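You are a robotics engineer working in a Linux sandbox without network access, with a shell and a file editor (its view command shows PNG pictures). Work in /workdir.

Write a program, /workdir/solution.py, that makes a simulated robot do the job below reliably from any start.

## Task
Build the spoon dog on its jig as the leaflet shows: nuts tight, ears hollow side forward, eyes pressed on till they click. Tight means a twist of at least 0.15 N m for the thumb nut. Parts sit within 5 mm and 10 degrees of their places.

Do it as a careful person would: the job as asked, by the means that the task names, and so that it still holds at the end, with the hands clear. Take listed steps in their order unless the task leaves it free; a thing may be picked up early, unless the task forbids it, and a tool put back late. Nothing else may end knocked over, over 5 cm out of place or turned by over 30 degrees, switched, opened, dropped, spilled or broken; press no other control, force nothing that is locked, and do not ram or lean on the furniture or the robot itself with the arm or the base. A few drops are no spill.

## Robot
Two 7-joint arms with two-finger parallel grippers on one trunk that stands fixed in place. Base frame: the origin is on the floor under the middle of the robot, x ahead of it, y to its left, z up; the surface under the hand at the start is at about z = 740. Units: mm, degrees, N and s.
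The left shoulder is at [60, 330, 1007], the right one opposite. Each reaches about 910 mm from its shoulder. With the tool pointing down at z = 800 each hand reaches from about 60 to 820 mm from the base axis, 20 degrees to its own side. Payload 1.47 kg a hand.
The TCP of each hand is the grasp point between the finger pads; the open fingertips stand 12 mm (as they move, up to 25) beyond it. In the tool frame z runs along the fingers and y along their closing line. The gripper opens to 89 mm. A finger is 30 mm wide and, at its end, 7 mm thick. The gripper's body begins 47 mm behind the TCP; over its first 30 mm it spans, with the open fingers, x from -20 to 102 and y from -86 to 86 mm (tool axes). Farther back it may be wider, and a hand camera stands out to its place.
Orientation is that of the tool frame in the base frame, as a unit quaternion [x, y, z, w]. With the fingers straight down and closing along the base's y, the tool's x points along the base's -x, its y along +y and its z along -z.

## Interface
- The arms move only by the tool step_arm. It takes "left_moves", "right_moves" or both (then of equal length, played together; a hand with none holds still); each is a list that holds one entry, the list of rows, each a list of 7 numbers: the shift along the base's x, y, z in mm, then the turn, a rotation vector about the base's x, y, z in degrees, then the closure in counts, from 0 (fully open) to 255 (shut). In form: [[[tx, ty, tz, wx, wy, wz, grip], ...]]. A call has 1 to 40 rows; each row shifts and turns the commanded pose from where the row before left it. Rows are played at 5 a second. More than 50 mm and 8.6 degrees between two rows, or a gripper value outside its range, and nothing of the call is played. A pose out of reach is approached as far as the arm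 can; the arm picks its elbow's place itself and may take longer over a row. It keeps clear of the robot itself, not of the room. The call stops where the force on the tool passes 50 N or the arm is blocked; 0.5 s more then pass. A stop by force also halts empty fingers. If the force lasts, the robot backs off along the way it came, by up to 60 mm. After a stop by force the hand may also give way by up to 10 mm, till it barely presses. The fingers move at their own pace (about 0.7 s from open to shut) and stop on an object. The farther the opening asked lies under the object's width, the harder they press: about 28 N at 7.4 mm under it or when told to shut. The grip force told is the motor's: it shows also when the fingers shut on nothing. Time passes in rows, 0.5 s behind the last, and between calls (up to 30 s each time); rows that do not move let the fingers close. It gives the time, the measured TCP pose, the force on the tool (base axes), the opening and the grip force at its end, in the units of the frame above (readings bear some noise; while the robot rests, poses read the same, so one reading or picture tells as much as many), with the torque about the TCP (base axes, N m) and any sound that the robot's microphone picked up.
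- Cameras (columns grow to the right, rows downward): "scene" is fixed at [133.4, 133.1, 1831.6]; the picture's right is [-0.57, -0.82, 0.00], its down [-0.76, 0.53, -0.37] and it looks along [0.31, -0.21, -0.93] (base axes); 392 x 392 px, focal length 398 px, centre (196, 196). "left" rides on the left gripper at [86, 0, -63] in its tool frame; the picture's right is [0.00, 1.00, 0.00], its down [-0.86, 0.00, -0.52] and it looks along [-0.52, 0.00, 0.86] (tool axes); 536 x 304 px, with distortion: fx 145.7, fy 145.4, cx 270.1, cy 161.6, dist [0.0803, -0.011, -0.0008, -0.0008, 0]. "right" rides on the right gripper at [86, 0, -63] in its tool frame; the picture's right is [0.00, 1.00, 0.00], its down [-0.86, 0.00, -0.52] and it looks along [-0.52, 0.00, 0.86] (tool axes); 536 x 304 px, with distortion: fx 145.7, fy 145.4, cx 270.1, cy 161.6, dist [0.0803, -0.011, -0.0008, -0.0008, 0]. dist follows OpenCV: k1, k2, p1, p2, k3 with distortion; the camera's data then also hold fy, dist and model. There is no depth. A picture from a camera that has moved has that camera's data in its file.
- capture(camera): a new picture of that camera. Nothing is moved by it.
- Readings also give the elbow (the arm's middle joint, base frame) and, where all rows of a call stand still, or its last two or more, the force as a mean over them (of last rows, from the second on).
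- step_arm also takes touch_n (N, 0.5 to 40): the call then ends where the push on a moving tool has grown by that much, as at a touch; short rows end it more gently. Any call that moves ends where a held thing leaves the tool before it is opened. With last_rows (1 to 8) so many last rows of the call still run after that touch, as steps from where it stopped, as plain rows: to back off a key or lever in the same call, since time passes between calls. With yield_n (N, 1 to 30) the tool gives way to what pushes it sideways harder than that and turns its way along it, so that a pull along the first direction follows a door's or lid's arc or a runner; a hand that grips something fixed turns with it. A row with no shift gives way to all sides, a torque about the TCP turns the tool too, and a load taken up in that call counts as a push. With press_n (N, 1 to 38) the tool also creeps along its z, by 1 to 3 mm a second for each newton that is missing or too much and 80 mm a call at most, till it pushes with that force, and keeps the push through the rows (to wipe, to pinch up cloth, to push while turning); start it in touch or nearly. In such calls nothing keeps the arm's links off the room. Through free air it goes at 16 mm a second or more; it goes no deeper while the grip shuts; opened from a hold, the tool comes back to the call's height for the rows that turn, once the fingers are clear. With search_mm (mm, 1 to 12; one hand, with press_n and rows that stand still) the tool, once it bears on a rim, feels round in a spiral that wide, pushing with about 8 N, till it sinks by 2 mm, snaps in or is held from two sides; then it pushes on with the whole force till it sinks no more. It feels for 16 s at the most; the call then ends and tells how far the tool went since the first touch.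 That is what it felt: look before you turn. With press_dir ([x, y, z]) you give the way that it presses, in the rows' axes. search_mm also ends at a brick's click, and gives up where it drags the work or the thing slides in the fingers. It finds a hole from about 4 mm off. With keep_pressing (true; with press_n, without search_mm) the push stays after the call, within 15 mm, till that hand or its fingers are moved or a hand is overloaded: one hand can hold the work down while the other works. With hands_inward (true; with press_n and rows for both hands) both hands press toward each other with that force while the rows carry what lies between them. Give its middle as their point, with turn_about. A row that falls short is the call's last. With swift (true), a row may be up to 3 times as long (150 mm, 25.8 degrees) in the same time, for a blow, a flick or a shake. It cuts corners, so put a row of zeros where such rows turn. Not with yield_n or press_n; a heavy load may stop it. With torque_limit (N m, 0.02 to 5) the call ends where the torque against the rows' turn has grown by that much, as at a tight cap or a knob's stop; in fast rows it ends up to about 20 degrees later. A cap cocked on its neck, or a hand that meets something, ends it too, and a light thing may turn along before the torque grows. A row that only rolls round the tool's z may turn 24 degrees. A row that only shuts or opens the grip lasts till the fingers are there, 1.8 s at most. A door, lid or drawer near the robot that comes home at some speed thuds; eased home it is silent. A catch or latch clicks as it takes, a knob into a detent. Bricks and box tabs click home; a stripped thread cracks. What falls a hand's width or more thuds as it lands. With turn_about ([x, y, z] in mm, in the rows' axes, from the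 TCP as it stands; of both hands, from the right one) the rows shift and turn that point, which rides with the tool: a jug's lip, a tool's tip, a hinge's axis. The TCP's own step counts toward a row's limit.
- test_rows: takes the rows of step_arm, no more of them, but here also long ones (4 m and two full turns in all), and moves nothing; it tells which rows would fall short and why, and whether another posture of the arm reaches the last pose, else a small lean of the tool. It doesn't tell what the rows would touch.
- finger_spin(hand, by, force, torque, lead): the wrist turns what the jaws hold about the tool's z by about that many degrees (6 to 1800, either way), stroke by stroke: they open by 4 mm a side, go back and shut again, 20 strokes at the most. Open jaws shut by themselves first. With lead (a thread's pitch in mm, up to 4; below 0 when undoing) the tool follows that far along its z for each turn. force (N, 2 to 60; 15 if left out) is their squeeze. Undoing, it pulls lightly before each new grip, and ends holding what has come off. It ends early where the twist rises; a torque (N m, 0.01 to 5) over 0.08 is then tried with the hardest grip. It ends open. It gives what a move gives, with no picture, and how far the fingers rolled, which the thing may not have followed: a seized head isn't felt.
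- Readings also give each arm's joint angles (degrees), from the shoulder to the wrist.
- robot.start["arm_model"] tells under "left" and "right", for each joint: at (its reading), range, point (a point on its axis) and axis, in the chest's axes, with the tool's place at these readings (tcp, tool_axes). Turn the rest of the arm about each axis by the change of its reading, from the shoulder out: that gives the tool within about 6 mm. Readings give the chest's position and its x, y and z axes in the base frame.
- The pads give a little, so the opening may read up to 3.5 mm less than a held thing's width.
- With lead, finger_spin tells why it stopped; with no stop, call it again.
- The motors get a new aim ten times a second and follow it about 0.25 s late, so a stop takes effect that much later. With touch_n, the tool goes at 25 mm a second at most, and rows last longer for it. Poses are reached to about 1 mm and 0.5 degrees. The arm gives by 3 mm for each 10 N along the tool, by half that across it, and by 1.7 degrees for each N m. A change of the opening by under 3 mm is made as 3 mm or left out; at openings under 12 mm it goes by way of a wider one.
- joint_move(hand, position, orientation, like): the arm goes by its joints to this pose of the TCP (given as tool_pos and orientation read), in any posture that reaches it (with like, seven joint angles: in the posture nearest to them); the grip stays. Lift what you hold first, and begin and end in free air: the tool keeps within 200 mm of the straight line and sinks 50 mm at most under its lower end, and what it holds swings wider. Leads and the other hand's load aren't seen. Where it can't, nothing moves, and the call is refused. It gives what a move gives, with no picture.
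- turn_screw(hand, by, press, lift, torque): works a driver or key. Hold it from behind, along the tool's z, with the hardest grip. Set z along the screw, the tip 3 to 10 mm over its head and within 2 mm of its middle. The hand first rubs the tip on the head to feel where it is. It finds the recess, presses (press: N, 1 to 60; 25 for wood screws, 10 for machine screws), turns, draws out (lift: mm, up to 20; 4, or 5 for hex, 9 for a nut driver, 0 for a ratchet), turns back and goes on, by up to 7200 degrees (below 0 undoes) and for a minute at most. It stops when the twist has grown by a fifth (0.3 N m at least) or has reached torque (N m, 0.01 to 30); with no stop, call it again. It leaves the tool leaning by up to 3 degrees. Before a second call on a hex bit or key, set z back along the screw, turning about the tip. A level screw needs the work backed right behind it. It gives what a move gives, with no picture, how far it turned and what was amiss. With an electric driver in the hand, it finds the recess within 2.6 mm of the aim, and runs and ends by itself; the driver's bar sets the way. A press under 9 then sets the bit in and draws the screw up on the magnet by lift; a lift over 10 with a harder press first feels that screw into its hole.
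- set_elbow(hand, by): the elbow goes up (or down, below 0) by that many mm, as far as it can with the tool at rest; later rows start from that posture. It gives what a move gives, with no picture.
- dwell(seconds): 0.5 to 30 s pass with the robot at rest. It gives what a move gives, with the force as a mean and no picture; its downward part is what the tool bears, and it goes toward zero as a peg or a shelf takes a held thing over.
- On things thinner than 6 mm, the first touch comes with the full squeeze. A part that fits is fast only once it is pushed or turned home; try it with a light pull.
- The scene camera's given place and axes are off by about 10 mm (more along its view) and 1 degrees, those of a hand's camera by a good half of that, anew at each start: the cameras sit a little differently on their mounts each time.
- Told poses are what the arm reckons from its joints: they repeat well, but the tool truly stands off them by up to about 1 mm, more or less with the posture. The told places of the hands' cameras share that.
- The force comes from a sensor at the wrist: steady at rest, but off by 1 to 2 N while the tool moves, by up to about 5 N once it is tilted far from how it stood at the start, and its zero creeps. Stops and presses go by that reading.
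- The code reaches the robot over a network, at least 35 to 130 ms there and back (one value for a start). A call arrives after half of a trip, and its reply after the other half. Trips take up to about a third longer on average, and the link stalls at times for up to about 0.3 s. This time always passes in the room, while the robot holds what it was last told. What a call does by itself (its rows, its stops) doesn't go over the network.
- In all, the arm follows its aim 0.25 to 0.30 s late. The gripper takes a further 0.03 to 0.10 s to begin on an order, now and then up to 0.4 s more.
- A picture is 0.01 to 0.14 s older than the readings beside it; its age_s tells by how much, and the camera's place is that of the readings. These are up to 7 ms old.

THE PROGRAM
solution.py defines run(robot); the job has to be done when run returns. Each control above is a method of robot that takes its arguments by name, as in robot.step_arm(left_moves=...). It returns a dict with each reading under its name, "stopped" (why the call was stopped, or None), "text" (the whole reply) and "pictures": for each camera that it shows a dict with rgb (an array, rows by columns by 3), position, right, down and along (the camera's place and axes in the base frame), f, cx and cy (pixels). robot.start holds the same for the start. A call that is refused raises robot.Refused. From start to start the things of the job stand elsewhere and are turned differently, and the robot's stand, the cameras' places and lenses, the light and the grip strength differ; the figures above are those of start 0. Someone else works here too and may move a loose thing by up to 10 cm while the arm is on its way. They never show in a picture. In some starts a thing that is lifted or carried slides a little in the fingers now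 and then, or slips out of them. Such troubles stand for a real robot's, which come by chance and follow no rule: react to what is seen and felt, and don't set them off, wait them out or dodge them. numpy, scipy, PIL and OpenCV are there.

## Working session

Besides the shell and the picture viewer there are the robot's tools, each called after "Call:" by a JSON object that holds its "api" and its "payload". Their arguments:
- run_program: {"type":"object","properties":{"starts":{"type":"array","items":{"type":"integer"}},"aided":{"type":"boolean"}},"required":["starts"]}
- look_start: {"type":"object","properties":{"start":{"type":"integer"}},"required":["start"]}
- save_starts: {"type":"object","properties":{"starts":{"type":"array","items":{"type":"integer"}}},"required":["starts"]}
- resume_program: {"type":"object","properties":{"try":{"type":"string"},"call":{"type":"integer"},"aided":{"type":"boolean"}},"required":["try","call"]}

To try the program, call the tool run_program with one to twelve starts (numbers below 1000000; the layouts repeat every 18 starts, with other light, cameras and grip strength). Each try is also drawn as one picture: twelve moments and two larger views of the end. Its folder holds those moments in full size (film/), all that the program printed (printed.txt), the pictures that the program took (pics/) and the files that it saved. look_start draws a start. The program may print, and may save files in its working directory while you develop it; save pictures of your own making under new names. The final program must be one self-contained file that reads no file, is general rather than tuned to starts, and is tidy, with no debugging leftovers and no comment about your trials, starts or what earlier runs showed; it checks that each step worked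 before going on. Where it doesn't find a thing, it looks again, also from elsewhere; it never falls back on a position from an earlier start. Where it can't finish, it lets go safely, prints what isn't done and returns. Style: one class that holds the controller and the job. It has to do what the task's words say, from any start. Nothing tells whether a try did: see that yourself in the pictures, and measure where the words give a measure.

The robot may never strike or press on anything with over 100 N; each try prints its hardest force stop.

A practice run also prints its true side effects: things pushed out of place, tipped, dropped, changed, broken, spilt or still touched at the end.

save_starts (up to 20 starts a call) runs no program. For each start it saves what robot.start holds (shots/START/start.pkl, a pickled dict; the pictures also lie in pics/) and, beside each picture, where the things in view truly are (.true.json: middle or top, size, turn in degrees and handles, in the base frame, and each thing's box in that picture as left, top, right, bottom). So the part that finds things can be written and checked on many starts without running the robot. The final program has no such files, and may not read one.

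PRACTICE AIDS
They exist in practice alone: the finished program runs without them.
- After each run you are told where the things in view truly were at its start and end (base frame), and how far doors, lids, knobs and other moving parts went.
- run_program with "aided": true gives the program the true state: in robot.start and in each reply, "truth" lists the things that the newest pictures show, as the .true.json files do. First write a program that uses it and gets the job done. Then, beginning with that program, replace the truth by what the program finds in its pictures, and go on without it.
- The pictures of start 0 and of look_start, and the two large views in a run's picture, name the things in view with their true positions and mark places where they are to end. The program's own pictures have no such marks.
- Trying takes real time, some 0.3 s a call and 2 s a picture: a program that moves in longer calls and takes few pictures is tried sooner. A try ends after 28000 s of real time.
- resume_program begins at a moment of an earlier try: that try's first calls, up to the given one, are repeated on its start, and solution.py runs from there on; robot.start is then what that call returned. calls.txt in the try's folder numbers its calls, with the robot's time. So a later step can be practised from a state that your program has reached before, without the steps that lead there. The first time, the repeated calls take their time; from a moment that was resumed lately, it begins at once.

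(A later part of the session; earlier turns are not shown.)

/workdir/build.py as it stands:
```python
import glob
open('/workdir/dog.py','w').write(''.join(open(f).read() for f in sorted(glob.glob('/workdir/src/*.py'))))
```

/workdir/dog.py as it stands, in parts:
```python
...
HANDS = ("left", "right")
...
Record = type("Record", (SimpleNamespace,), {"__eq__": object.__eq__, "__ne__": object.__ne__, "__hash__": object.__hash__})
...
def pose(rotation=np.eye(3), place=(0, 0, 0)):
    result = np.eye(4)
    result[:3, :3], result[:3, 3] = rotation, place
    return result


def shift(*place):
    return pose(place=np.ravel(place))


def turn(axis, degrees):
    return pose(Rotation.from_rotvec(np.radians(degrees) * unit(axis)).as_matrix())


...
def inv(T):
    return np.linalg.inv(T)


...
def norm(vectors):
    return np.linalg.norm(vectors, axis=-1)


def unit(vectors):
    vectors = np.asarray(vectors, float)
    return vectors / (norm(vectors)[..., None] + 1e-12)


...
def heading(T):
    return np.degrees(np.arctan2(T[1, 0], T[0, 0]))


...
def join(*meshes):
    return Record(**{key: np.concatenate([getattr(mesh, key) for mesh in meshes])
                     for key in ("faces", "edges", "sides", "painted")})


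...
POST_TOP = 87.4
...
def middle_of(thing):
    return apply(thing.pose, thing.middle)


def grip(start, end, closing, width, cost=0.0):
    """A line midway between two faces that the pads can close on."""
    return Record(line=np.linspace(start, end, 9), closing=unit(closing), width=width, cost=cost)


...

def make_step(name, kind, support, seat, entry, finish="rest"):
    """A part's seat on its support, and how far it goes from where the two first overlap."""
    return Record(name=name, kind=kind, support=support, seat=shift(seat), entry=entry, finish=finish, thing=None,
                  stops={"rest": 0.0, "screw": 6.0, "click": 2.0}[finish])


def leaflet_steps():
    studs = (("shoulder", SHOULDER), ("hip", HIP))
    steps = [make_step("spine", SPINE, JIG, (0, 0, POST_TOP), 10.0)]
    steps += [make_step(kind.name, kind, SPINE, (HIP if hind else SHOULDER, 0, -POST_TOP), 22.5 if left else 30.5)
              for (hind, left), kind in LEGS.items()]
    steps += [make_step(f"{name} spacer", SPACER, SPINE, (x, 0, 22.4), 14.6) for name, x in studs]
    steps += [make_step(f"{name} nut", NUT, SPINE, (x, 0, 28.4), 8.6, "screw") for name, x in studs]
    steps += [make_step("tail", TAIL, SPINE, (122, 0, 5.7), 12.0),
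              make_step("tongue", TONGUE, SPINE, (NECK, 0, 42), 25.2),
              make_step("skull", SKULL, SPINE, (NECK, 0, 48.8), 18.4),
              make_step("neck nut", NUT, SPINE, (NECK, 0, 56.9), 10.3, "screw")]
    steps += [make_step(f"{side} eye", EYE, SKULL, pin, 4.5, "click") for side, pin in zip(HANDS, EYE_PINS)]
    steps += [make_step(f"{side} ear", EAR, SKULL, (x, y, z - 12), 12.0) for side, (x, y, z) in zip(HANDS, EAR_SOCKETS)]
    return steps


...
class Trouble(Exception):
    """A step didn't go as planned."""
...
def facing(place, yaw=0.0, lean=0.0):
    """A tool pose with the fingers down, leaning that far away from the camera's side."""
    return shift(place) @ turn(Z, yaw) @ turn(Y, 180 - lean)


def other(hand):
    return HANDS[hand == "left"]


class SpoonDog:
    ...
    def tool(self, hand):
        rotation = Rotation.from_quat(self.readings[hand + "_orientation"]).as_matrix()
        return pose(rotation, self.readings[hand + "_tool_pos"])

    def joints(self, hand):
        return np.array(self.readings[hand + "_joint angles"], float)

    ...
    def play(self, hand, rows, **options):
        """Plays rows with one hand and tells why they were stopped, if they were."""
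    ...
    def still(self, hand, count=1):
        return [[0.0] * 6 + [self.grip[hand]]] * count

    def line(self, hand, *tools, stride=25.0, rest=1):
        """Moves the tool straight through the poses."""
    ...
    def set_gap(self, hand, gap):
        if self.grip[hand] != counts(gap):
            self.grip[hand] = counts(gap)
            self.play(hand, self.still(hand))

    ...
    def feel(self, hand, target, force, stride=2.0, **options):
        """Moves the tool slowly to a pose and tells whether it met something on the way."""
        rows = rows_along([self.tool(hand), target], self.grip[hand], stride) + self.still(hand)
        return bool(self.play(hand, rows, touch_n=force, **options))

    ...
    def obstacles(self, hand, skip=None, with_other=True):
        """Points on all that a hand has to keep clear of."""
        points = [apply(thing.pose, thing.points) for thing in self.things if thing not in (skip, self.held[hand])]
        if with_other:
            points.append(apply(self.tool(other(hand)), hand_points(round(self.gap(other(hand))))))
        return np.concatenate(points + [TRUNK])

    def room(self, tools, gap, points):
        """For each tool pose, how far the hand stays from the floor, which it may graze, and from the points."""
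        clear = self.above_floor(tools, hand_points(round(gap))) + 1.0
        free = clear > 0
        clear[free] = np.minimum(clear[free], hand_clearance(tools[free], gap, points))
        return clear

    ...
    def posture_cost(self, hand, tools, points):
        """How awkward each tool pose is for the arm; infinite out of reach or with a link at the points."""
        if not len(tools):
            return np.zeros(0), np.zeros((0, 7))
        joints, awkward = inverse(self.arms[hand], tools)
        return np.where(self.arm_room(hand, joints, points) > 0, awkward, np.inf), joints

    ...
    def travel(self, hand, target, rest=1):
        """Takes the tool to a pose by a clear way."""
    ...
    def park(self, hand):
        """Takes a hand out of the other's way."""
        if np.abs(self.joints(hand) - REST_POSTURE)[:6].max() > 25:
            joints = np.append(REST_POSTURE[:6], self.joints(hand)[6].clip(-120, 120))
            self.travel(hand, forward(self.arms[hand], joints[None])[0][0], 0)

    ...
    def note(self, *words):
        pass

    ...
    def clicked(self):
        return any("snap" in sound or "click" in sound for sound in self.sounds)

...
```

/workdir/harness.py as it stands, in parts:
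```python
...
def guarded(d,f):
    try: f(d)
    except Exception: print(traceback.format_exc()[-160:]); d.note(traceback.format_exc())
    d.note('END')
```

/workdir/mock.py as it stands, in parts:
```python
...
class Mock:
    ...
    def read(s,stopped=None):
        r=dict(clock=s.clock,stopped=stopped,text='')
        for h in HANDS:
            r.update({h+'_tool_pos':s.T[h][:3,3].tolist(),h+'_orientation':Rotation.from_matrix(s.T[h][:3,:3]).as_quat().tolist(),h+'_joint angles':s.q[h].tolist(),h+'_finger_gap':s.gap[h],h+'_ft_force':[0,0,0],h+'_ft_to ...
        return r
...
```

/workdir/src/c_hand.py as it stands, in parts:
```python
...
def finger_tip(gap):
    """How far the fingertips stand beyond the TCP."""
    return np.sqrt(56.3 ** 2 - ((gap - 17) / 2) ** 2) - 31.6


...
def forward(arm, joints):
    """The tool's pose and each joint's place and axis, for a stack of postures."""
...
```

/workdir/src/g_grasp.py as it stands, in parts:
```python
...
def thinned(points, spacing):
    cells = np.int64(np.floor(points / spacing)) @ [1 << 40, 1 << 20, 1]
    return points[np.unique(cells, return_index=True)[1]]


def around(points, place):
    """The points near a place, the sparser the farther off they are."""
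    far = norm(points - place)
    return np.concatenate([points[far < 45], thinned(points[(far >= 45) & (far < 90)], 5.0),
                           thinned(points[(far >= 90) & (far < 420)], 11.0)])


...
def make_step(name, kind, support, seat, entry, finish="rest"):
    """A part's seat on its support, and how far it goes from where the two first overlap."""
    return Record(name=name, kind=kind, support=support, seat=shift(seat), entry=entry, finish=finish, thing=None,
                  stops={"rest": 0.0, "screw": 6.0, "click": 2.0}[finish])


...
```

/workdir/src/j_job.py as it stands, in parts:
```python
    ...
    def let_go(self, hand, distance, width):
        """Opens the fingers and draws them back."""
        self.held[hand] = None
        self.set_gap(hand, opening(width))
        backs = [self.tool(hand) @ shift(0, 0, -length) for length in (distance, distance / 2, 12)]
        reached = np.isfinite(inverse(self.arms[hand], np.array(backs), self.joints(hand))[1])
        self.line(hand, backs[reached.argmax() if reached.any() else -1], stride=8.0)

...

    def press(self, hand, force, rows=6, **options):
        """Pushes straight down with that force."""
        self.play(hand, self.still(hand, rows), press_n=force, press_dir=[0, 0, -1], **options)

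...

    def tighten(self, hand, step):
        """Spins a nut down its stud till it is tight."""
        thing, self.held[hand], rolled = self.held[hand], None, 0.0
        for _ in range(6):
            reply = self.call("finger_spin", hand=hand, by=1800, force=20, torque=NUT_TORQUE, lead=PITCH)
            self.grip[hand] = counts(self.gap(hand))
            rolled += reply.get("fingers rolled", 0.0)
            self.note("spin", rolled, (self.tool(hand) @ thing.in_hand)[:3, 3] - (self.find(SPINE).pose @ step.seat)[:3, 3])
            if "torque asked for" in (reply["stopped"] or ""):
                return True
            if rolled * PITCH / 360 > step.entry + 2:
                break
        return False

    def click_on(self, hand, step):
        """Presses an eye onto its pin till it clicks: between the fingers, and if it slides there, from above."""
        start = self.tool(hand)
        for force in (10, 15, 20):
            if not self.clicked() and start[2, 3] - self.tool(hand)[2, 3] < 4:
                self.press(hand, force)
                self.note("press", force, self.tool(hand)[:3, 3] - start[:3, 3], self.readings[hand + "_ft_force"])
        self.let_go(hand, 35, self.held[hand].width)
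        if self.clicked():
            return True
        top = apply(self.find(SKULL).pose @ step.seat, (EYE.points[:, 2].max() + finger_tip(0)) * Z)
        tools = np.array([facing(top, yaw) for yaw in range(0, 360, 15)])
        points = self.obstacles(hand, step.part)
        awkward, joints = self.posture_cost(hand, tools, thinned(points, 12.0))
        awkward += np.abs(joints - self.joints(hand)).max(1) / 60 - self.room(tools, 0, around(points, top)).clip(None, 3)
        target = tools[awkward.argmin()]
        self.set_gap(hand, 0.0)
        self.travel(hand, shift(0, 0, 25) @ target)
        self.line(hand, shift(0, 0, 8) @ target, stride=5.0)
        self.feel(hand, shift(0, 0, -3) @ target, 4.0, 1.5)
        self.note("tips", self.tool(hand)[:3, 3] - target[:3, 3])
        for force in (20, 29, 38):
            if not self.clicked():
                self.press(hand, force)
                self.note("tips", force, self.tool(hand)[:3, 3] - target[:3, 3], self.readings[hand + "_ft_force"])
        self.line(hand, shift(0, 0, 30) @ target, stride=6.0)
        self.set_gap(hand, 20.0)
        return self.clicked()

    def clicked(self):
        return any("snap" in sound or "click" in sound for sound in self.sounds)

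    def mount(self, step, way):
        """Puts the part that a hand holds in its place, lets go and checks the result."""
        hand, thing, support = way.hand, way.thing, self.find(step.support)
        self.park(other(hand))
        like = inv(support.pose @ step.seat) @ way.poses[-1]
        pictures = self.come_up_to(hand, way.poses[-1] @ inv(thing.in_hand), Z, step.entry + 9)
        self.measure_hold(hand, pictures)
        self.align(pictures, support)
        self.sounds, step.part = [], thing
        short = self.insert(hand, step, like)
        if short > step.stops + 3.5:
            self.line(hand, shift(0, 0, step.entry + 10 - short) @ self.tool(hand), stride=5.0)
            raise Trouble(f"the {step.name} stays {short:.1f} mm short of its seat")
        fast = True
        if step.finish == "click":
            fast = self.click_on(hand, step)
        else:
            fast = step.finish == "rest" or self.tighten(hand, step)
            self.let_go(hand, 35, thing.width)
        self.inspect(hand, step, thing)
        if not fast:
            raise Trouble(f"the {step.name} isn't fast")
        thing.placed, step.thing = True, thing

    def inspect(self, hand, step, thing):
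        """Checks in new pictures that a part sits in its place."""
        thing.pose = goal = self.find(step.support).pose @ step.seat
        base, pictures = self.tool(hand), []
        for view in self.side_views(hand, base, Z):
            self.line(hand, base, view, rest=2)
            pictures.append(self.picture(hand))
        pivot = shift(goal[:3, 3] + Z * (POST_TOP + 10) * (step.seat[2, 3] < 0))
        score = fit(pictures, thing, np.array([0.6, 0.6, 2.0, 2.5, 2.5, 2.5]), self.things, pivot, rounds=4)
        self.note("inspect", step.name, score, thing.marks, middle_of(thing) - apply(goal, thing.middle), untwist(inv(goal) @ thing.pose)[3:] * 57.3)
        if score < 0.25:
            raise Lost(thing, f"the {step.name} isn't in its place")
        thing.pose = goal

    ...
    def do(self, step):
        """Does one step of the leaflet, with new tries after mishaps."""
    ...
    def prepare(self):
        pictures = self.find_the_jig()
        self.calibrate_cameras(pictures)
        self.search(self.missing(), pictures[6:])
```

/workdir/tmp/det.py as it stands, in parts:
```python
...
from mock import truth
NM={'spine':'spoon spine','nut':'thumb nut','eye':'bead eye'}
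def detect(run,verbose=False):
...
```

```bash
cd /workdir && W=420 X=zzz ./lg 017_start3 0 70 | sed 's/bead eye//g'
```

```text
[470 p3] in hand eye (0.85 0.88) 57 [-0.2 0.1 -0.2] [0.2 -0.7 -0.1]
[470 p3] align skull 0.62 1081 [-0.1 1.2 -0.2 -0.2 0.4 -0.8]
[473 p3] touch [0.1 -0.4 3.4]
[474 p3] stopped step_arm stopped in row 3 (left hand): it sank and bears again, or is held from two sides; the commanded pose is now the measured one
[474 p3] search [-1.0 1.5 0.8] (0.60 -1.70 1.40) () stopped in row 3 (left hand): it sank and bears again, or is held from two sides; the commanded pose is now the measured one topped in row 3 (left hand): it sank and bears again, or is held from two sides; the commanded pose is now the measured one
[475 p3] after [-1.0 1.5 0.7] (0.30 -2.80 1.50)
[477 p4] in hand eye (0.71 0.69) 19 [0.0 -0.0 0.0] [0.0 0.1 0.0]
[480 p4] touch [1.4 -0.6 3.7]
[481 p4] search [1.2 0.6 0.3] (-3.40 2.30 7.30) () None 1.0]]
[482 p4] after [1.2 0.5 0.3] (-3.40 2.20 7.20)
[485 p5] in hand eye (0.72 0.73) 19 [-0.1 -0.0 -0.1] [0.0 -0.1 0.0]
[488 p5] touch [-3.2 0.0 4.0]
[489 p5] stopped step_arm stopped in row 3 (left hand): it sank and bears again, or is held from two sides; the commanded pose is now the measured one
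[489 p5] search [-3.0 0.6 0.5] (2.40 -1.20 0.50) () stopped in row 3 (left hand): it sank and bears again, or is held from two sides; the commanded pose is now the measured one topped in row 3 (left hand): it sank and bears again, or is held from two sides; the commanded pose is now the measured one
[490 p5] after [-3.0 0.6 0.5] (2.70 -0.80 1.00)
[492 p6] in hand eye (0.67 0.68) 19 [-0.1 0.1 -0.1] [0.0 -0.3 -0.0]
[495 p6] touch [-0.7 2.4 3.7]
[496 p6] stopped step_arm stopped in row 3 (left hand): it sank and bears again, or is held from two sides; the commanded pose is now the measured one
[496 p6] search [0.2 1.3 0.7] (-1.30 -1.10 2.80) () stopped in row 3 (left hand): it sank and bears again, or is held from two sides; the commanded pose is now the measured one 1.0]]|stopped in row 3 (left hand): it sank and bears again, or is held from two sides; the commanded pose is now the measured one
[497 p6] after [0.3 1.3 0.8] (-1.20 -2.30 1.80)
[499 p7] in hand eye (0.69 0.69) 19 [0.1 -0.0 0.1] [-0.1 -0.0 0.0]
[499 p7] ({'name': '', 'centre': [614.0, 206.0, 916.0], 'size': [12.0, 12.0, 13.0], 'yaw': -19.0, 'tilt': 2, 'foot_top_z': [910.0, 923.0]} {'name': '', 'centre': [561.0, -120.0, 746.0], 'size': [12.0, 12.0, 13.0], 'yaw': 145.0, 'tilt': 0, 'foot_top_z': [740.0, 753.0]})
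[499 p7] END
```

```bash
cd /workdir
sed -n 103,125p src/c_hand.py; grep -h "=====\|--- mount" runs/015_start2/log.txt | tail -14 | tr '\n' ' '; echo; grep -h "=====\|--- mount" runs/015_start5/log.txt | tail -12 | tr '\n' ' '; echo; grep -h -B1 "spin [0-9]" runs/015_start*/log.txt | grep down | awk '{print $6,$7,$8}' | tr '\n' ' '
```

```text
def make_arm(model, chest):
    axis = unit(model["axis"])
    cross = np.cross(axis[:, None], np.eye(3)).transpose(0, 2, 1)
    rotation = Rotation.from_matrix(np.transpose(model["tool_axes"])).as_matrix()
    return Record(axis=axis, cross=cross, cross2=cross @ cross, point=np.add(model["point"], chest),
                  at=np.array(model["at"], float), limits=np.array(model["range"], float).T,
                  tool=pose(rotation, np.add(model["tcp"], chest)))


def forward(arm, joints):
    """The tool's pose and each joint's place and axis, for a stack of postures."""
    change = np.radians(joints - arm.at)[..., None, None]
    turns = np.eye(3) + np.sin(change) * arm.cross + (1 - np.cos(change)) * arm.cross2
    rotation, place = np.tile(np.eye(3), (len(joints), 1, 1)), 0.0
    points, axes = np.empty((2, len(joints), 7, 3))
    for number in range(7):
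        points[:, number], axes[:, number] = rotation @ arm.point[number] + place, rotation @ arm.axis[number]
        rotation = rotation @ turns[:, number]
        place = points[:, number] - rotation @ arm.point[number]
    tools = np.tile(np.eye(4), (len(joints), 1, 1))
    tools[:, :3, :3], tools[:, :3, 3] = rotation @ arm.tool[:3, :3], rotation @ arm.tool[:3, 3] + place
    return tools, points, axes

[591 t1414 c94 p167] --- mount [625 t1466 c99 p173] --- mount [646 t1495 c99 p178] ===== left ear [657 t1513 c102 p181] --- mount [669 t1529 c102 p184] --- mount [681 t1544 c102 p187] --- mount [693 t1558 c102 p190] --- mount [705 t1572 c103 p193] --- mount [717 t1587 c103 p196] --- mount [729 t1602 c103 p199] --- mount [741 t1616 c104 p202] --- mount [753 t1630 c104 p205] --- mount [765 t1645 c104 p208] --- mount [777 t1659 c104 p211] --- mount 
[231 t410 c45 p74] ===== shoulder spacer [242 t438 c58 p77] --- mount [254 t458 c59 p80] --- mount [266 t477 c59 p83] --- mount [278 t492 c59 p86] --- mount [290 t508 c60 p89] --- mount [302 t524 c60 p92] --- mount [314 t540 c60 p95] --- mount [326 t556 c61 p98] --- mount [338 t572 c61 p101] --- mount [350 t589 c61 p104] --- mount [362 t606 c62 p107] --- mount 
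[-0.4 0.3 5.6] [-0.5 0.1 5.5] [-0.1 0.1 5.5] [-1.5 -0.3 5.6] [-0.3 -0.4 4.2] [-0.5 0.2 5.9] [-0.2 0.0 5.8] [0.6 0.5 6.4] [-0.2 -0.0 5.3] [-0.1 0.3 4.4] [0.4 -0.0 7.1] 
```

```bash
cd /workdir && python3 - <<'EOF'
import re
p='src/j_job.py'; s=open(p).read()
a=s.index('    def press(self'); b=s.index('    def tighten(')
s=s[:a]+'''    def press(self, hand, force, rows=9):
        """Pushes down with that force, aslant by as much as the arm gives sideways under it."""
        _, points, axes = forward(self.arms[hand], self.joints(hand)[None])
        levers = np.cross(axes[0], self.tool(hand)[:3, 3] - points[0])
        give = unit((levers.T / JOINT_STIFFNESS) @ levers[:, 2])
        self.play(hand, self.still(hand, rows), press_n=force, press_dir=(-give).tolist())

    def short_of(self, hand, goal):
        return self.held[hand].pose[2, 3] - goal[2, 3]

    def lower(self, hand, goal, least):
        """Lowers the held part gently till it is within `least` of its goal or goes no farther."""
        for force in (3, 4, 5, 6, 6):
            before = self.short_of(hand, goal)
            met = self.feel(hand, shift(0, 0, -before - 3.5) @ self.tool(hand), force, 2.0 if before > 8 else 1.0)
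            self.note("  down", self.held[hand].pose[:3, 3] - goal[:3, 3], met, self.readings[hand + "_ft_force"])
            if not met or self.short_of(hand, goal) < least or before - self.short_of(hand, goal) < 0.5:
                return

    def insert(self, hand, step, goal):
        """Lowers the held part onto its seat from just over it, feeling for the way in where it catches."""
        target, least = goal @ inv(self.held[hand].in_hand), step.stops + 1.8
        self.line(hand, shift(0, 0, step.entry + 5) @ target, stride=3.0)
        self.line(hand, shift(0, 0, step.entry + 2.5) @ target, stride=2.0)
        self.lower(hand, goal, least)
        for number in range(3):
            before = self.short_of(hand, goal)
            if before < least and (number or step.finish != "click"):
                return
            stopped = self.play(hand, self.still(hand, 3), press_n=7, search_mm=4, press_dir=[0, 0, -1])
            self.note("  search", self.held[hand].pose[:3, 3] - goal[:3, 3], self.readings[hand + "_ft_force"], stopped)
            self.press(hand, 1, 6)
            if before - self.short_of(hand, goal) < 1:
                return
            if self.short_of(hand, goal) > least:
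                self.lower(hand, goal, least)

'''+s[b:]
a=s.index('    def click_on('); b=s.index('    def clicked(')
s=s[:a]+'''    def press_till_click(self, hand, forces):
        start = self.tool(hand)[2, 3]
        for force in forces:
            if not self.clicked() and start - self.tool(hand)[2, 3] < 4:
                self.press(hand, force)
                self.note("press", force, self.tool(hand)[2, 3] - start, self.readings[hand + "_ft_force"])
        self.press(hand, 1, 14)
        self.note("eased", self.tool(hand)[2, 3] - start, self.readings[hand + "_ft_force"])

    def press_from_above(self, eye):
        """Presses an eye that sits on its pin home with the shut fingers' tips."""
        top = middle_of(eye) + (eye.middle[2] + finger_tip(0)) * Z
        tools, choices = np.array([facing(top, yaw) for yaw in range(0, 360, 15)]), []
        for hand in HANDS:
            points = self.obstacles(hand, eye, with_other=False)
            awkward = self.posture_cost(hand, shift(0, 0, 25) @ tools, thinned(points, 12.0))[0]
            awkward -= self.room(tools, 0, around(points, top)).clip(None, 3)
            choices.append((awkward.min(), hand, tools[awkward.argmin()]))
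        _, hand, target = min(choices, key=lambda choice: choice[0])
        self.park(other(hand))
        self.set_gap(hand, 0.0)
        self.travel(hand, shift(0, 0, 25) @ target)
        self.line(hand, shift(0, 0, 8) @ target, stride=5.0)
        if self.feel(hand, shift(0, 0, -3) @ target, 3.0, 1.0):
            self.note("tips", self.tool(hand)[:3, 3] - target[:3, 3])
            self.press_till_click(hand, (15, 26, 38))
        self.line(hand, shift(0, 0, 30) @ target, stride=6.0)
        self.set_gap(hand, 20.0)

'''+s[b:]
a=s.index('        self.sounds, step.part = [], thing'); b=s.index('    def inspect(')
s=s[:a]+'''        self.sounds, goal = [], support.pose @ step.seat @ like
        if len(thing.likes) > 1:
            goal = goal @ turn(Z, heading(inv(goal) @ thing.pose) * goal[2, 2])
        self.insert(hand, step, goal)
        short = self.short_of(hand, goal)
        if short > step.stops + 2.8:
            self.line(hand, shift(0, 0, step.entry + 10 - short) @ self.tool(hand), stride=5.0)
            raise Trouble(f"the {step.name} stays {short:.1f} mm short of its seat")
        if step.finish == "click":
            self.press_till_click(hand, (14, 22, 30))
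        fast = step.finish != "screw" or self.tighten(hand, step)
        self.let_go(hand, 35, thing.width)
        self.inspect(hand, step, thing)
        if step.finish == "click" and not self.clicked():
            self.press_from_above(thing)
            fast = self.clicked()
        if not fast:
            raise Trouble(f"the {step.name} isn't fast")
        thing.placed, step.thing = True, thing

'''+s[b:]
open(p,'w').write(s)
p='src/g_grasp.py'; s=open(p).read()
s=s.replace('"screw": 6.0, "click": 2.0}','"screw": 5.8, "click": 0.3}')
open(p,'w').write(s)
p='src/c_hand.py'; s=open(p).read()
s=s.replace('TRUNK = ','JOINT_STIFFNESS = np.array([1.5, 1.5, 1.0, 1.0, 1.0, 0.8, 0.8])  # relative\nTRUNK = ',1)
open(p,'w').write(s)
EOF
cat > solution.py <<'EOF'
import sys
sys.path.insert(0,'/workdir')
RESUME='/workdir/runs/015_start3/c464.pkl'
def run(robot):
    from harness import Dev,guarded
    guarded(Dev(robot,RESUME),job)
def job(d):
    if not RESUME: d.prepare()
    for step in d.steps:
        if not step.thing: d.do(step)
EOF
cat > rs <<'EOF'
#!/bin/bash
# rs RUN CALL : build and point solution.py at that checkpoint (no args: from the start)
cd /workdir; python3 build.py
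if [ -z "$1" ]; then sed -i "s|^RESUME=.*|RESUME=None|" solution.py; else ls runs/$1/c$2.pkl && sed -i "s|^RESUME=.*|RESUME='/workdir/runs/$1/c$2.pkl'|" solution.py; fi
EOF
chmod +x rs; ./rs 015_start3 464
```

```text
runs/015_start3/c464.pkl
```

Call:
{"api": "resume_program", "payload": {"try": "015_start3", "call": 464, "aided": true}}

```text
start 3: the program ran to its end; ended at 1441 s after 120 calls; force stops 0; side effects: none; picture: runs/018_start3/film.png
truly, at the start (base frame, mm): spoon spine middle [576.0, 86.0, 791.0], turned 150.0 degrees; spoon tongue middle [573.0, 370.0, 768.0], turned -91.0 degrees; spoon skull middle [478.0, 360.0, 779.0], turned -91.0 degrees; right hind leg middle [641.0, -92.0, 791.0], turned -144.0 degrees; left hind leg middle [819.0, -302.0, 795.0], turned -69.0 degrees; right front leg middle [714.0, -229.0, 791.0], turned 1.0 degrees; left front leg middle [606.0, -304.0, 795.0], turned 111.0 degrees; spoon ear middle [500.0, -125.0, 780.0], turned -90.0 degrees; spoon ear middle [500.0, -175.0, 780.0], turned -90.0 degrees; spoon tail middle [500.0, -236.0, 793.0], turned -90.0 degrees; spacer ring middle [500.0, -280.0, 759.0], turned -90.0 degrees; spacer ring middle [500.0, -325.0, 759.0], turned -90.0 degrees; thumb nut middle [451.0, -218.0, 759.0], turned -3.0 degrees; thumb nut middle [490.0, -53.0, 749.0], turned 90.0 degrees; thumb nut middle [617.0, -186.0, 749.0], turned 114.0 degrees; bead eye middle [451.0, -23.0, 746.0], turned -142.0 degrees
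truly, at the end (base frame, mm): spoon spine middle [620.0, 105.0, 869.0], turned -90.0 degrees; spoon tongue middle [619.0, 212.0, 884.0], turned -90.0 degrees; spoon skull middle [619.0, 195.0, 895.0], turned -90.0 degrees; right hind leg middle [641.0, 23.0, 803.0], turned -87.0 degrees; left hind leg middle [598.0, 21.0, 807.0], turned -89.0 degrees; right front leg middle [642.0, 135.0, 803.0], turned -92.0 degrees; left front leg middle [599.0, 136.0, 807.0], turned -92.0 degrees; spoon ear middle [602.0, 179.0, 922.0], turned -90.0 degrees; spoon ear middle [700.0, 120.0, 746.0], turned -180.0 degrees; spoon tail middle [621.0, -33.0, 886.0], turned -90.0 degrees; spacer ring middle [619.0, 104.0, 865.0], turned -61.0 degrees; thumb nut middle [620.0, 4.0, 877.0], turned 132.0 degrees; thumb nut middle [620.0, 104.0, 877.0], turned -30.0 degrees; thumb nut middle [620.0, 158.0, 907.0], turned 139.0 degrees; bead eye middle [610.0, 205.0, 905.0], turned -17.0 degrees; bead eye middle [628.0, 205.0, 904.0], turned 3.0 degrees
ame} can't be mounted: {mishaps[-1] if mishaps else 'too many moves'}")
dog.Trouble: the right ear can't be mounted: no way to bring the right ear to its place
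```

```bash
cd /workdir && W=170 X="====\|--- mount\|locate\|at grasp\|closed\|stopped" ./lg 018_start3 0 80
```

```text
[470 p3] in hand eye (0.84 0.84) 57 [-0.2 0.0 -0.2] [0.1 -0.3 -0.0]
[470 p3] align skull 0.62 1072 [0.0 1.2 0.1 0.1 0.1 -0.7]
[473 p3]   down [0.2 -0.2 3.5] True (0.00 -0.40 0.80)
[474 p3]   down [-0.1 -0.0 3.0] True (0.10 -0.30 0.70)
[475 p3]   down [0.2 -0.0 3.1] True (-0.10 -0.10 1.10)
[478 p3] press 14 -1.70 (6.50 -0.20 11.90)
[479 p3] press 22 -2.40 (8.50 -1.00 21.10)
[480 p3] heard snap
[480 p3] press 30 -8.00 (13.40 -0.80 23.10)
[481 p3] heard pop
[481 p3] eased -5.00 (2.40 1.10 1.40)
[487 p5] inspect left eye 0.84 50 [-2.7 -0.2 1.1] [1.3 -0.1 0.2]
[487 p5] way eye left mount 3.69 width 11.60 tip [0.0 -11.5 2.3] z [0.0 -0.0 -1.0] leans (0 0)
[503 p11] in hand eye (0.83 0.86) 60 [-0.1 0.0 -0.0] [0.3 -1.9 -0.2]
[503 p11] align skull 0.63 993 [-0.0 -1.2 -0.3 0.2 0.3 0.7]
[506 p11]   down [0.2 0.5 1.5] True (-0.10 -0.40 1.10)
[507 p11]   search [3.6 0.8 1.1] (-3.10 0.60 8.70) None
[509 p11] press 14 -0.80 (0.60 -0.50 16.10)
[510 p11] press 22 -0.90 (0.90 -0.30 23.60)
[511 p11] heard snap
[511 p11] press 30 -5.20 (4.50 -1.10 31.10)
[512 p11] eased -4.80 (-2.90 -0.40 2.20)
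[518 p13] inspect right eye 0.79 48 [2.0 0.9 -0.5] [-0.8 0.2 0.6]
[518 p13] way ear left mount 0.28 width 7.00 tip [1.9 -0.0 30.0] z [0.0 -0.0 -1.0] leans (5 0)
[535 p19] in hand ear (0.66 0.66) 195 [0.0 -0.1 0.0] [1.6 -0.3 1.8]
[535 p19] align skull 0.67 696 [0.0 1.3 0.3 -0.2 -0.2 -0.5]
[538 p19]   down [-0.3 0.2 9.8] True (0.20 -0.20 0.40)
[539 p19]   down [0.0 0.4 9.8] True (0.40 -0.20 0.20)
[540 p19]   search [1.8 1.1 -1.0] (-6.40 -3.30 8.20) None
[548 p21] inspect left ear 0.68 142 [-0.2 -1.7 -0.5] [-0.6 1.7 -0.3]
[548 p21] way ear left mount 0.80 width 7.00 tip [1.9 8.8 32.1] z [0.0 0.3 -1.0] leans (16 15)
[564 p27] in hand ear (0.71 0.71) 123 [0.5 -0.3 0.6] [3.3 -0.6 3.0]
[564 p27] align skull 0.64 503 [0.3 0.3 -1.5 -0.5 1.6 -1.0]
[567 p27]   down [0.6 -0.6 12.2] True (0.20 -0.30 1.10)
[568 p27]   down [0.5 -0.5 12.2] True (0.40 -0.20 1.20)
[571 p27] heard thud
[576 p29] inspect right ear 0.24 120 [1.7 -1.8 -0.4] [-2.4 4.0 3.2]
[576 p29] TROUBLE the right ear isn't in its place
[584 p33] found ((ear 0.82 [702 120 751]))
[584 p33] TROUBLE no way to bring the right ear to its place
[584 p33] TROUBLE no way to bring the right ear to its place
[584 p33] Traceback (most recent call last):
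[584 p33] END
```

```bash
cd /workdir && ./cl 018_start3 475 483 left | cut -c1-260 | grep -v "^$"; ./cl 018_start3 506 514 left | cut -c1-230| grep -v "^$"; W=250 X=zzz ./lg 018_start3 568 5; ./cl 018_start3 568 572 left | cut -c1-230| grep -v "^$"
```

```text
475 step_arm {'touch_n': 5} " tool_pos: [604.0, 213.0, 927.4] ft_force: [-0.1, -0.1, 1.1] finger_gap: 12.0 stopped in row 4 (left hand): the force on the tool changed by as much as was asked; the commanded pose now lies on the row's line, as far along as the t
476 step_arm {'press_n': 7, 'search_mm': 4, 'press_dir': [0, 0, -1]} " tool_pos: [600.2, 213.9, 925.1] ft_force: [2.7, -0.5, 0.5] finger_gap: 12.0 the left tool went since the first touch: [-4.2, 0.6, -2.2] stopped in row 3 (left hand): it sank and bears again
477 step_arm {'press_n': 1, 'press_dir': [-0.4541287314329556, 0.1078156720 tool_pos: [600.2, 213.9, 925.9] ft_force: [1.3, -0.3, 0.3] finger_gap: 12.0
478 step_arm {'press_n': 14, 'press_dir': [-0.45294360520302973, 0.10770155 tool_pos: [599.0, 214.3, 924.2] ft_force: [6.5, -0.2, 11.9] finger_gap: 12.0
479 step_arm {'press_n': 22, 'press_dir': [-0.45967187142401084, 0.10692389 tool_pos: [598.2, 214.3, 923.5] ft_force: [8.5, -1.0, 21.1] finger_gap: 12.0
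480 step_arm {'press_n': 30, 'press_dir': [-0.4631023054141119, 0.106264319 tool_pos: [596.9, 216.0, 917.9] ft_force: [13.4, -0.8, 23.1] finger_gap: 12.0 heard: snap"
481 step_arm {'press_n': 1, 'press_dir': [-0.4734192710406522, 0.1057454980 tool_pos: [598.6, 215.0, 920.9] ft_force: [2.4, 1.1, 1.4] finger_gap: 12.0 heard: pop"
482 step_arm {} " tool_pos: [597.9, 214.2, 920.1] ft_force: [0.1, -0.1, 0.5] finger_gap: 19.9
483 step_arm {} " tool_pos: [596.5, 214.3, 954.9] ft_force: [0.2, -0.1, 0.3] finger_gap: 19.9
506 step_arm {'touch_n': 3} " tool_pos: [636.2, 213.7, 925.0] ft_force: [-0.1, -0.4, 1.1] finger_gap: 12.0 stopped in row 10 (left hand): the force on the tool changed by as much as was asked; the commanded pose now lies on the ro
507 step_arm {'press_n': 7, 'search_mm': 4, 'press_dir': [0, 0, -1]} " tool_pos: [639.3, 214.3, 924.5] ft_force: [-3.1, 0.6, 8.7] finger_gap: 12.0 the left tool went since the first touch: [2.6, 0.7, -0.2]
508 step_arm {'press_n': 1, 'press_dir': [-0.40899472435830236, 0.127012157 tool_pos: [639.8, 213.6, 925.0] ft_force: [-5.2, 0.9, 3.5] finger_gap: 12.0
509 step_arm {'press_n': 14, 'press_dir': [-0.40529095697819506, 0.12736815 tool_pos: [638.7, 214.4, 924.2] ft_force: [0.6, -0.5, 16.1] finger_gap: 12.0
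510 step_arm {'press_n': 22, 'press_dir': [-0.4131280493713481, 0.126671427 tool_pos: [638.2, 214.4, 924.1] ft_force: [0.9, -0.3, 23.6] finger_gap: 12.0
511 step_arm {'press_n': 30, 'press_dir': [-0.416041990882076, 0.1267465997 tool_pos: [636.6, 214.7, 919.8] ft_force: [4.5, -1.1, 31.1] finger_gap: 11.6 heard: snap"
512 step_arm {'press_n': 1, 'press_dir': [-0.425844819165649, 0.12707878233 tool_pos: [638.9, 213.7, 920.2] ft_force: [-2.9, -0.4, 2.2] finger_gap: 11.6
513 step_arm {} " tool_pos: [639.8, 214.0, 919.6] ft_force: [0.8, -0.6, 1.7] finger_gap: 19.6
514 step_arm {} " tool_pos: [640.7, 214.6, 954.9] ft_force: [0.3, -0.1, 0.1] finger_gap: 19.6
[568 p27]   down [0.5 -0.5 12.2] True (0.40 -0.20 1.20)
[569 p27] stopped step_arm stopped in row 3 (left hand): it sank and bears again, or is held from two sides; the commanded pose is now the measured one
[569 p27]   search [0.2 -3.9 -6.9] (0.80 -1.00 0.80) stopped in row 3 (left hand): it sank and bears again, or is held from two sides; the commanded pose is now the measured one
[571 p27] heard thud
[576 p29] inspect right ear 0.24 120 [1.7 -1.8 -0.4] [-2.4 4.0 3.2]
568 step_arm {'touch_n': 4} " tool_pos: [639.3, 179.5, 961.0] ft_force: [0.4, -0.2, 1.2] finger_gap: 6.8 stopped in row 3 (left hand): the force on the tool changed by as much as was asked; the commanded pose now lies on the row's
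569 step_arm {'press_n': 7, 'search_mm': 4, 'press_dir': [0, 0, -1]} " tool_pos: [638.7, 177.1, 942.0] ft_force: [0.8, -1.0, 0.8] finger_gap: 6.8 the left tool went since the first touch: [-0.8, -2.5, -18.8] stopped in row 3 (left
570 step_arm {'press_n': 1, 'press_dir': [-0.39992987253057344, 0.109876895 tool_pos: [638.8, 176.9, 942.3] ft_force: [0.6, -0.1, 0.3] finger_gap: 6.8
571 step_arm {} " tool_pos: [639.1, 177.1, 941.3] ft_force: [0.9, -0.3, 0.8] finger_gap: 14.8 heard: thud"
572 step_arm {} " tool_pos: [629.2, 178.9, 974.9] ft_force: [0.5, -0.3, 0.2] finger_gap: 14.8
```

```bash
cd /workdir && for s in 0 2 3 4 5 7 9 10; do awk '/=====/{ $1=$2=$3=$4=$5=""; name=$0} /--- mount/{printf "\n%s:", name} /  down/{gsub(/\]/,"",$8); printf " %s", $8}' runs/015_start$s/log.txt; done | sed 's/^ *//' | grep -v "eye\|ear\|nut" | sort | awk -F: '{a[$1]=a[$1] " |" $2} END{for(k in a)print k ":" a[k]}' | cut -c1-330
```

```text
tail: | | -0.9 | -1.1 | -1.9
: |
right hind leg: | -0.3 | -0.4 | -0.5 | -0.5 | -0.7 | 0.0 | 15.5 -0.7 | 30.2 30.2 30.3 | 30.4 30.4 30.5
left front leg: | -0.3 | -0.4 | -0.4 | -0.9 | -1.1 | -1.1 | 1.7 1.6 1.6
hip spacer: | -0.5 | -0.5 | 1.4 | 1.7 1.7 1.6
skull: | -0.6 | 0.2 | 1.0
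left hind leg: | | | -0.5 | -0.7 | -0.7 | 0.2 | 9.5 -0.8
spine: | 0.7 | 0.7 | 0.9 | 7.7 0.1 | 7.9 0.5 | 8.2 7.2 5.5 5.2 | 8.8 8.4 7.8 0.6 | 8.9 8.2 2.0 2.0 | 9.4 8.3 1.2
tongue: | -0.2 | 1.9 1.9 2.0 | 13.4 12.9 -0.5
shoulder spacer: | -0.2 | -0.3 | -0.7 | 13.3 0.1 | 7.8 7.7 7.8 | 7.9 7.9 7.9 | 8.5 8.5 8.2 | 8.5 8.5 8.4 | 8.6 8.7 8.7 | 9.0 9.0 8.9 | 9.1 9.0 8.6 | 9.2 9.2 9.0 | 9.4 9.4 9.2 | 9.5 9.6 9.5 | 9.7 9.7 9.3
right front leg: | -0.2 | -0.4 | -0.5 | -0.6 | -0.9 | -1.0 | -1.1
```

```bash
cd /workdir && python3 - <<'EOF'
p='src/j_job.py'; s=open(p).read()
a=s.index('    def press(self'); b=s.index('    def tighten(')
s=s[:a]+'''    def press(self, hand, force, rows=9):
        """Pushes down with that force, aslant by as much as the arm gives outward under it."""
        outward = unit((self.tool(hand)[:3, 3] - self.arms[hand].point[0]) * [1, 1, 0])
        self.play(hand, self.still(hand, rows), press_n=force, press_dir=unit(-Z - 0.26 * outward).tolist())

    def off_seat(self, hand, goal):
        return self.held[hand].pose[:3, 3] - goal[:3, 3]

    def peck(self, hand, step, goal, spot):
        """Lowers the held part over a spot near its seat till it touches or is well in. Tells where it then is."""
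        off = self.off_seat(hand, goal)
        rise = max(step.entry + 3.5 - off[2], 4.0 * (off[2] < step.entry + 1.5))
        moves = [(0, 0, rise / 2), (0, 0, rise / 2), (*(spot - off[:2]), 0), (0, 0, 0)]
        self.play(hand, [[*move, 0, 0, 0, self.grip[hand]] for move in moves])
        self.feel(hand, shift(0, 0, step.inside - 4.5 - self.off_seat(hand, goal)[2]) @ self.tool(hand), 3.0, 1.0)
        self.note("  peck", spot, self.off_seat(hand, goal))
        return self.off_seat(hand, goal)

    def find_way_in(self, hand, step, goal):
        """Pecks about over a seat till the held part goes in. A shallow seat is told by the height of its rim."""
        inside, tries = step.inside, []
        if step.finish == "click":
            inside = self.peck(hand, step, goal, np.array([0.0, 4.0]))[2] - 2.5
        for _ in range(18):
            tries.append(self.peck(hand, step, goal, likeliest_hole(np.array(tries), step.play)))
            if tries[-1][2] < inside:
                self.note("  in after", len(tries), step.name, tries[-1])
                return True
        return False

    def lower(self, hand, step, goal):
        """Lowers a part that has gone in onto its seat, working it free where it catches. Tells if it got there."""
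        for force in (3, 4, 6, 8, 4, 6, 8):
            before = self.off_seat(hand, goal)[2]
            met = self.feel(hand, shift(0, 0, -before - 3.5) @ self.tool(hand), force, 2.0 if before > 8 else 1.0)
            short = self.off_seat(hand, goal)[2]
            self.note("  down", self.off_seat(hand, goal), met, self.readings[hand + "_ft_force"])
            if not met or short < 1.5 or short < 2.8 and before - short < 0.4:
                break
            if force == 8:
                self.play(hand, self.still(hand, 3), press_n=7, search_mm=2, press_dir=[0, 0, -1])
                self.note("  search", self.off_seat(hand, goal))
                self.press(hand, 1, 6)
        return abs(self.off_seat(hand, goal)[2]) < 2.8

    def insert(self, hand, step, goal):
        """Puts the held part on its seat, or as far as it goes by hand, from just over it."""
        target = goal @ inv(self.held[hand].in_hand)
        self.line(hand, shift(0, 0, step.entry + 4) @ target, stride=2.5)
        if not (self.find_way_in(hand, step, goal) and (step.finish != "rest" or self.lower(hand, step, goal))):
            short = self.off_seat(hand, goal)[2]
            self.line(hand, shift(0, 0, step.entry + 10 - short) @ self.tool(hand), stride=5.0)
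            raise Trouble(f"the {step.name} stays {short:.1f} mm off its seat")

'''+s[b:]
s=s.replace('''        self.press(hand, 1, 14)
''','''        self.press(hand, 5, 12)
''')
s=s.replace('''        short = self.short_of(hand, goal)
        if short > step.stops + 2.8:
            self.line(hand, shift(0, 0, step.entry + 10 - short) @ self.tool(hand), stride=5.0)
            raise Trouble(f"the {step.name} stays {short:.1f} mm short of its seat")
''','')
s=s.replace('''        return any("snap" in sound or "click" in sound for sound in self.sounds)''','''        """Whether an eye was heard to click on, and not to pop off since."""
        heard = " ".join(self.sounds)
        return max(heard.rfind("snap"), heard.rfind("click")) > heard.rfind("pop")''')
s=s.replace("if not self.clicked() and start - self.tool(hand)[2, 3] < 4:","if not self.clicked() and start - self.tool(hand)[2, 3] < 3:")
s=s.replace("self.press_till_click(hand, (14, 22, 30))","self.press_till_click(hand, (12, 18, 23, 28))")
s=s.replace("self.press_till_click(hand, (15, 26, 38))","self.press_till_click(hand, (15, 24, 31, 38))")
open(p,'w').write(s)
p='src/g_grasp.py'; s=open(p).read()
a=s.index('def make_step('); b=s.index('def leaflet_steps(')
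s=s[:a]+'''def likeliest_hole(tries, play):
    """Where a hole with that much play most likely is, after tries (x, y, height) that came down on its rim."""
    if not len(tries):
        return np.zeros(2)
    spots = np.stack(np.meshgrid(*[np.linspace(-4.5, 4.5, 37) * play] * 2), -1).reshape(-1, 2)
    far = norm(spots[:, None] - tries[:, :2])
    rim = tries[:, 2] - 0.6 * far.clip(None, play + 1.8)
    cost = 0.5 * (norm(spots) / (1.0 + play)) ** 2 + 0.5 * len(tries) * rim.var(1) / 0.5 ** 2
    return spots[(cost - np.log(1.02 - np.exp(-0.5 * (far / play) ** 4)).sum(1)).argmin()]


def make_step(name, kind, support, seat, entry, play, finish="rest"):
    """A part's seat on its support, how far it goes from where the two first overlap, and by how much it may
    miss the way in. Within `inside` of its seat it has surely found that way."""
    return Record(name=name, kind=kind, support=support, seat=shift(seat), entry=entry, play=play, finish=finish,
                  inside=7.5 if finish == "screw" else entry - 3.8, thing=None)


'''+s[b:]
s=s.replace('(0, 0, POST_TOP), 10.0)','(0, 0, POST_TOP), 10.0, 0.8)').replace('22.5 if left else 30.5)','22.5 if left else 30.5, 1.3)')
s=s.replace('22.4), 14.6)','22.4), 14.6, 1.3)').replace('8.6, "screw")','8.6, 1.2, "screw")').replace('5.7), 12.0)','5.7), 12.0, 0.8)')
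s=s.replace('42), 25.2)','42), 25.2, 1.3)').replace('48.8), 18.4)','48.8), 18.4, 1.3)').replace('10.3, "screw")','10.3, 1.2, "screw")')
s=s.replace('4.5, "click")','4.0, 0.6, "click")').replace('(x, y, z - 12), 12.0)','(x, y, z - 12), 12.0, 0.8)')
open(p,'w').write(s)
p='src/c_hand.py'; s=open(p).read()
s=s.replace('JOINT_STIFFNESS = np.array([1.5, 1.5, 1.0, 1.0, 1.0, 0.8, 0.8])  # relative\n','')
open(p,'w').write(s)
EOF
./rs 015_start3 464
cat > tmp/pk.py <<'EOF'
from dog import *
import re
rng=np.random.default_rng(0)
for play,sig,cap,slope in((.6,1.0,.55,.6),(.8,1.0,.8,.6),(.8,1.5,.8,.6),(.8,1.0,.8,0),(1.3,2.5,1.3,.6)):
    N=[]
    for k in range(300):
        h=rng.normal(size=2)*sig; T=[]
        for n in range(1,40):
            p=likeliest_hole(np.array(T),play)+rng.normal(size=2)*.35; d=norm(p-h)
            if d<cap: break
            T.append([*p,slope*min(d,cap+1.8)+rng.normal()*.25])
        N.append(n)
    print(play,sig,slope,np.percentile(N,[50,80,90,97]))
EOF
./py tmp/pk.py
```

```text
runs/015_start3/c464.pkl
0.6 1.0 0.6 [ 5.    8.   10.   13.03]
0.8 1.0 0.6 [3. 5. 6. 8.]
0.8 1.5 0.6 [ 4.  7. 11. 14.]
0.8 1.0 0 [ 3.  16.  30.1 39. ]
1.3 2.5 0.6 [ 5.    9.   12.   19.03]
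```

Call:
{"api": "resume_program", "payload": {"try": "015_start3", "call": 464, "aided": true}}

```text
start 3: the program ran to its end; ended at 1414 s after 125 calls; force stops 0; side effects: none; picture: runs/019_start3/film.png
truly, at the start (base frame, mm): spoon spine middle [576.0, 86.0, 791.0], turned 150.0 degrees; spoon tongue middle [573.0, 370.0, 768.0], turned -91.0 degrees; spoon skull middle [478.0, 360.0, 779.0], turned -91.0 degrees; right hind leg middle [641.0, -92.0, 791.0], turned -144.0 degrees; left hind leg middle [819.0, -302.0, 795.0], turned -69.0 degrees; right front leg middle [714.0, -229.0, 791.0], turned 1.0 degrees; left front leg middle [606.0, -304.0, 795.0], turned 111.0 degrees; spoon ear middle [500.0, -125.0, 780.0], turned -90.0 degrees; spoon ear middle [500.0, -175.0, 780.0], turned -90.0 degrees; spoon tail middle [500.0, -236.0, 793.0], turned -90.0 degrees; spacer ring middle [500.0, -280.0, 759.0], turned -90.0 degrees; spacer ring middle [500.0, -325.0, 759.0], turned -90.0 degrees; thumb nut middle [451.0, -218.0, 759.0], turned -3.0 degrees; thumb nut middle [490.0, -53.0, 749.0], turned 90.0 degrees; thumb nut middle [617.0, -186.0, 749.0], turned 114.0 degrees; bead eye middle [451.0, -23.0, 746.0], turned -142.0 degrees
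truly, at the end (base frame, mm): spoon spine middle [620.0, 104.0, 869.0], turned -90.0 degrees; spoon tongue middle [619.0, 211.0, 884.0], turned -90.0 degrees; spoon skull middle [619.0, 194.0, 895.0], turned -90.0 degrees; right hind leg middle [641.0, 22.0, 803.0], turned -87.0 degrees; left hind leg middle [598.0, 20.0, 807.0], turned -88.0 degrees; right front leg middle [642.0, 134.0, 803.0], turned -91.0 degrees; left front leg middle [599.0, 135.0, 807.0], turned -92.0 degrees; spoon ear middle [604.0, 180.0, 922.0], turned -87.0 degrees; spoon ear middle [634.0, 179.0, 922.0], turned -90.0 degrees; spoon tail middle [621.0, -34.0, 886.0], turned -90.0 degrees; spacer ring middle [620.0, 3.0, 865.0], turned 136.0 degrees; spacer ring middle [619.0, 103.0, 865.0], turned -61.0 degrees; thumb nut middle [620.0, 3.0, 877.0], turned 132.0 degrees; thumb nut middle [620.0, 103.0, 877.0], turned -30.0 degrees; thumb nut middle [619.0, 157.0, 907.0], turned 139.0 degrees; bead eye middle [611.0, 205.0, 904.0], turned -20.0 degrees
```

```bash
cd /workdir && W=120 X="====\|--- mount\|locate\|at grasp\|closed" ./lg 019_start3 0 90
```

```text
[470 p3] in hand eye (0.85 0.85) 57 [-0.2 0.0 -0.2] [0.2 -0.5 -0.0]
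[470 p3] align skull 0.63 1064 [-0.0 1.3 -0.1 0.1 0.3 -0.7]
[473 p3]   peck [0.0 4.0] [-0.3 3.8 3.8]
[475 p3]   peck [0.0 0.0] [-0.4 0.5 3.0]
[477 p3]   peck [0.3 -0.3] [0.5 -0.6 4.1]
[479 p3]   peck [-1.2 0.9] [-0.6 0.4 0.9]
[479 p3]   in after 3 left eye [-0.6 0.4 0.9]
[480 p3] press 12 -0.50 (-1.00 0.30 12.70)
[481 p3] press 18 -0.80 (-1.30 0.50 19.50)
[482 p3] heard snap
[482 p3] press 23 -2.60 (-2.10 1.20 24.80)
[483 p3] eased -1.80 (0.40 -0.90 4.70)
[489 p5] inspect left eye 0.83 50 [-0.1 0.2 -0.3] [0.2 -0.8 0.1]
[489 p5] way eye left mount 3.69 width 11.60 tip [0.0 -11.5 2.3] z [0.0 -0.0 -1.0] leans (0 0)
[505 p11] in hand eye (0.83 0.86) 60 [-0.2 0.0 -0.1] [0.1 -1.5 -0.1]
[505 p11] align skull 0.62 950 [-0.1 0.3 0.1 0.1 -0.0 -0.3]
[508 p11]   peck [0.0 4.0] [0.2 4.1 4.2]
[510 p11]   peck [0.0 0.0] [-0.3 0.5 1.3]
[510 p11]   in after 1 right eye [-0.3 0.5 1.3]
[511 p11] press 12 -0.50 (1.00 0.10 11.50)
[512 p11] press 18 -0.80 (0.50 1.00 18.30)
[513 p11] press 23 -1.20 (0.90 0.90 22.80)
[514 p11] heard snap
[514 p11] press 28 -5.50 (2.10 0.20 28.40)
[515 p11] eased -5.40 (1.30 -1.40 4.20)
[522 p13] inspect right eye 0.79 50 [-1.5 0.8 -0.4] [1.1 -0.2 0.5]
[522 p13] way ear left mount 0.28 width 7.00 tip [1.9 -0.0 30.0] z [0.0 -0.0 -1.0] leans (5 0)
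[539 p19] in hand ear (0.68 0.65) 150 [-0.1 -0.2 -0.1] [0.6 -1.3 3.2]
[539 p19] align skull 0.67 683 [-0.0 -1.5 -0.4 -0.4 0.3 0.4]
[542 p19]   peck [0.0 0.0] [-0.5 -0.0 10.7]
[544 p19]   peck [0.8 0.0] [1.3 -0.6 11.8]
[546 p19]   peck [-0.6 1.2] [-0.6 1.7 11.9]
[548 p19]   peck [-1.2 -1.0] [-1.4 -0.4 4.3]
[548 p19]   in after 4 left ear [-1.4 -0.4 4.3]
[549 p19]   down [-1.1 -0.7 0.0] True (0.70 -0.10 0.90)
[555 p21] inspect left ear 0.68 146 [-0.3 -1.4 -0.4] [0.8 0.6 3.2]
[555 p21] way ear left mount 0.79 width 7.00 tip [1.9 8.8 32.1] z [0.0 0.3 -1.0] leans (16 15)
[571 p27] in hand ear (0.74 0.76) 114 [0.4 -0.3 0.4] [3.3 -0.2 1.1]
[571 p27] align skull 0.64 509 [0.3 0.4 -0.6 -0.8 0.3 -0.4]
[574 p27]   peck [0.0 0.0] [0.3 0.8 10.7]
[576 p27]   peck [0.0 -0.6] [-0.4 -1.1 12.1]
[578 p27]   peck [1.4 0.8] [1.5 1.1 10.0]
[580 p27]   peck [1.8 0.2] [1.7 1.0 10.8]
[582 p27]   peck [0.8 2.0] [0.9 1.3 3.9]
[582 p27]   in after 5 right ear [0.9 1.3 3.9]
[583 p27]   down [1.0 1.0 -0.1] True (0.50 0.00 0.90)
[589 p29] inspect right ear 0.61 112 [-1.3 -1.3 0.6] [1.6 1.7 -0.9]
[589 p29] END
```

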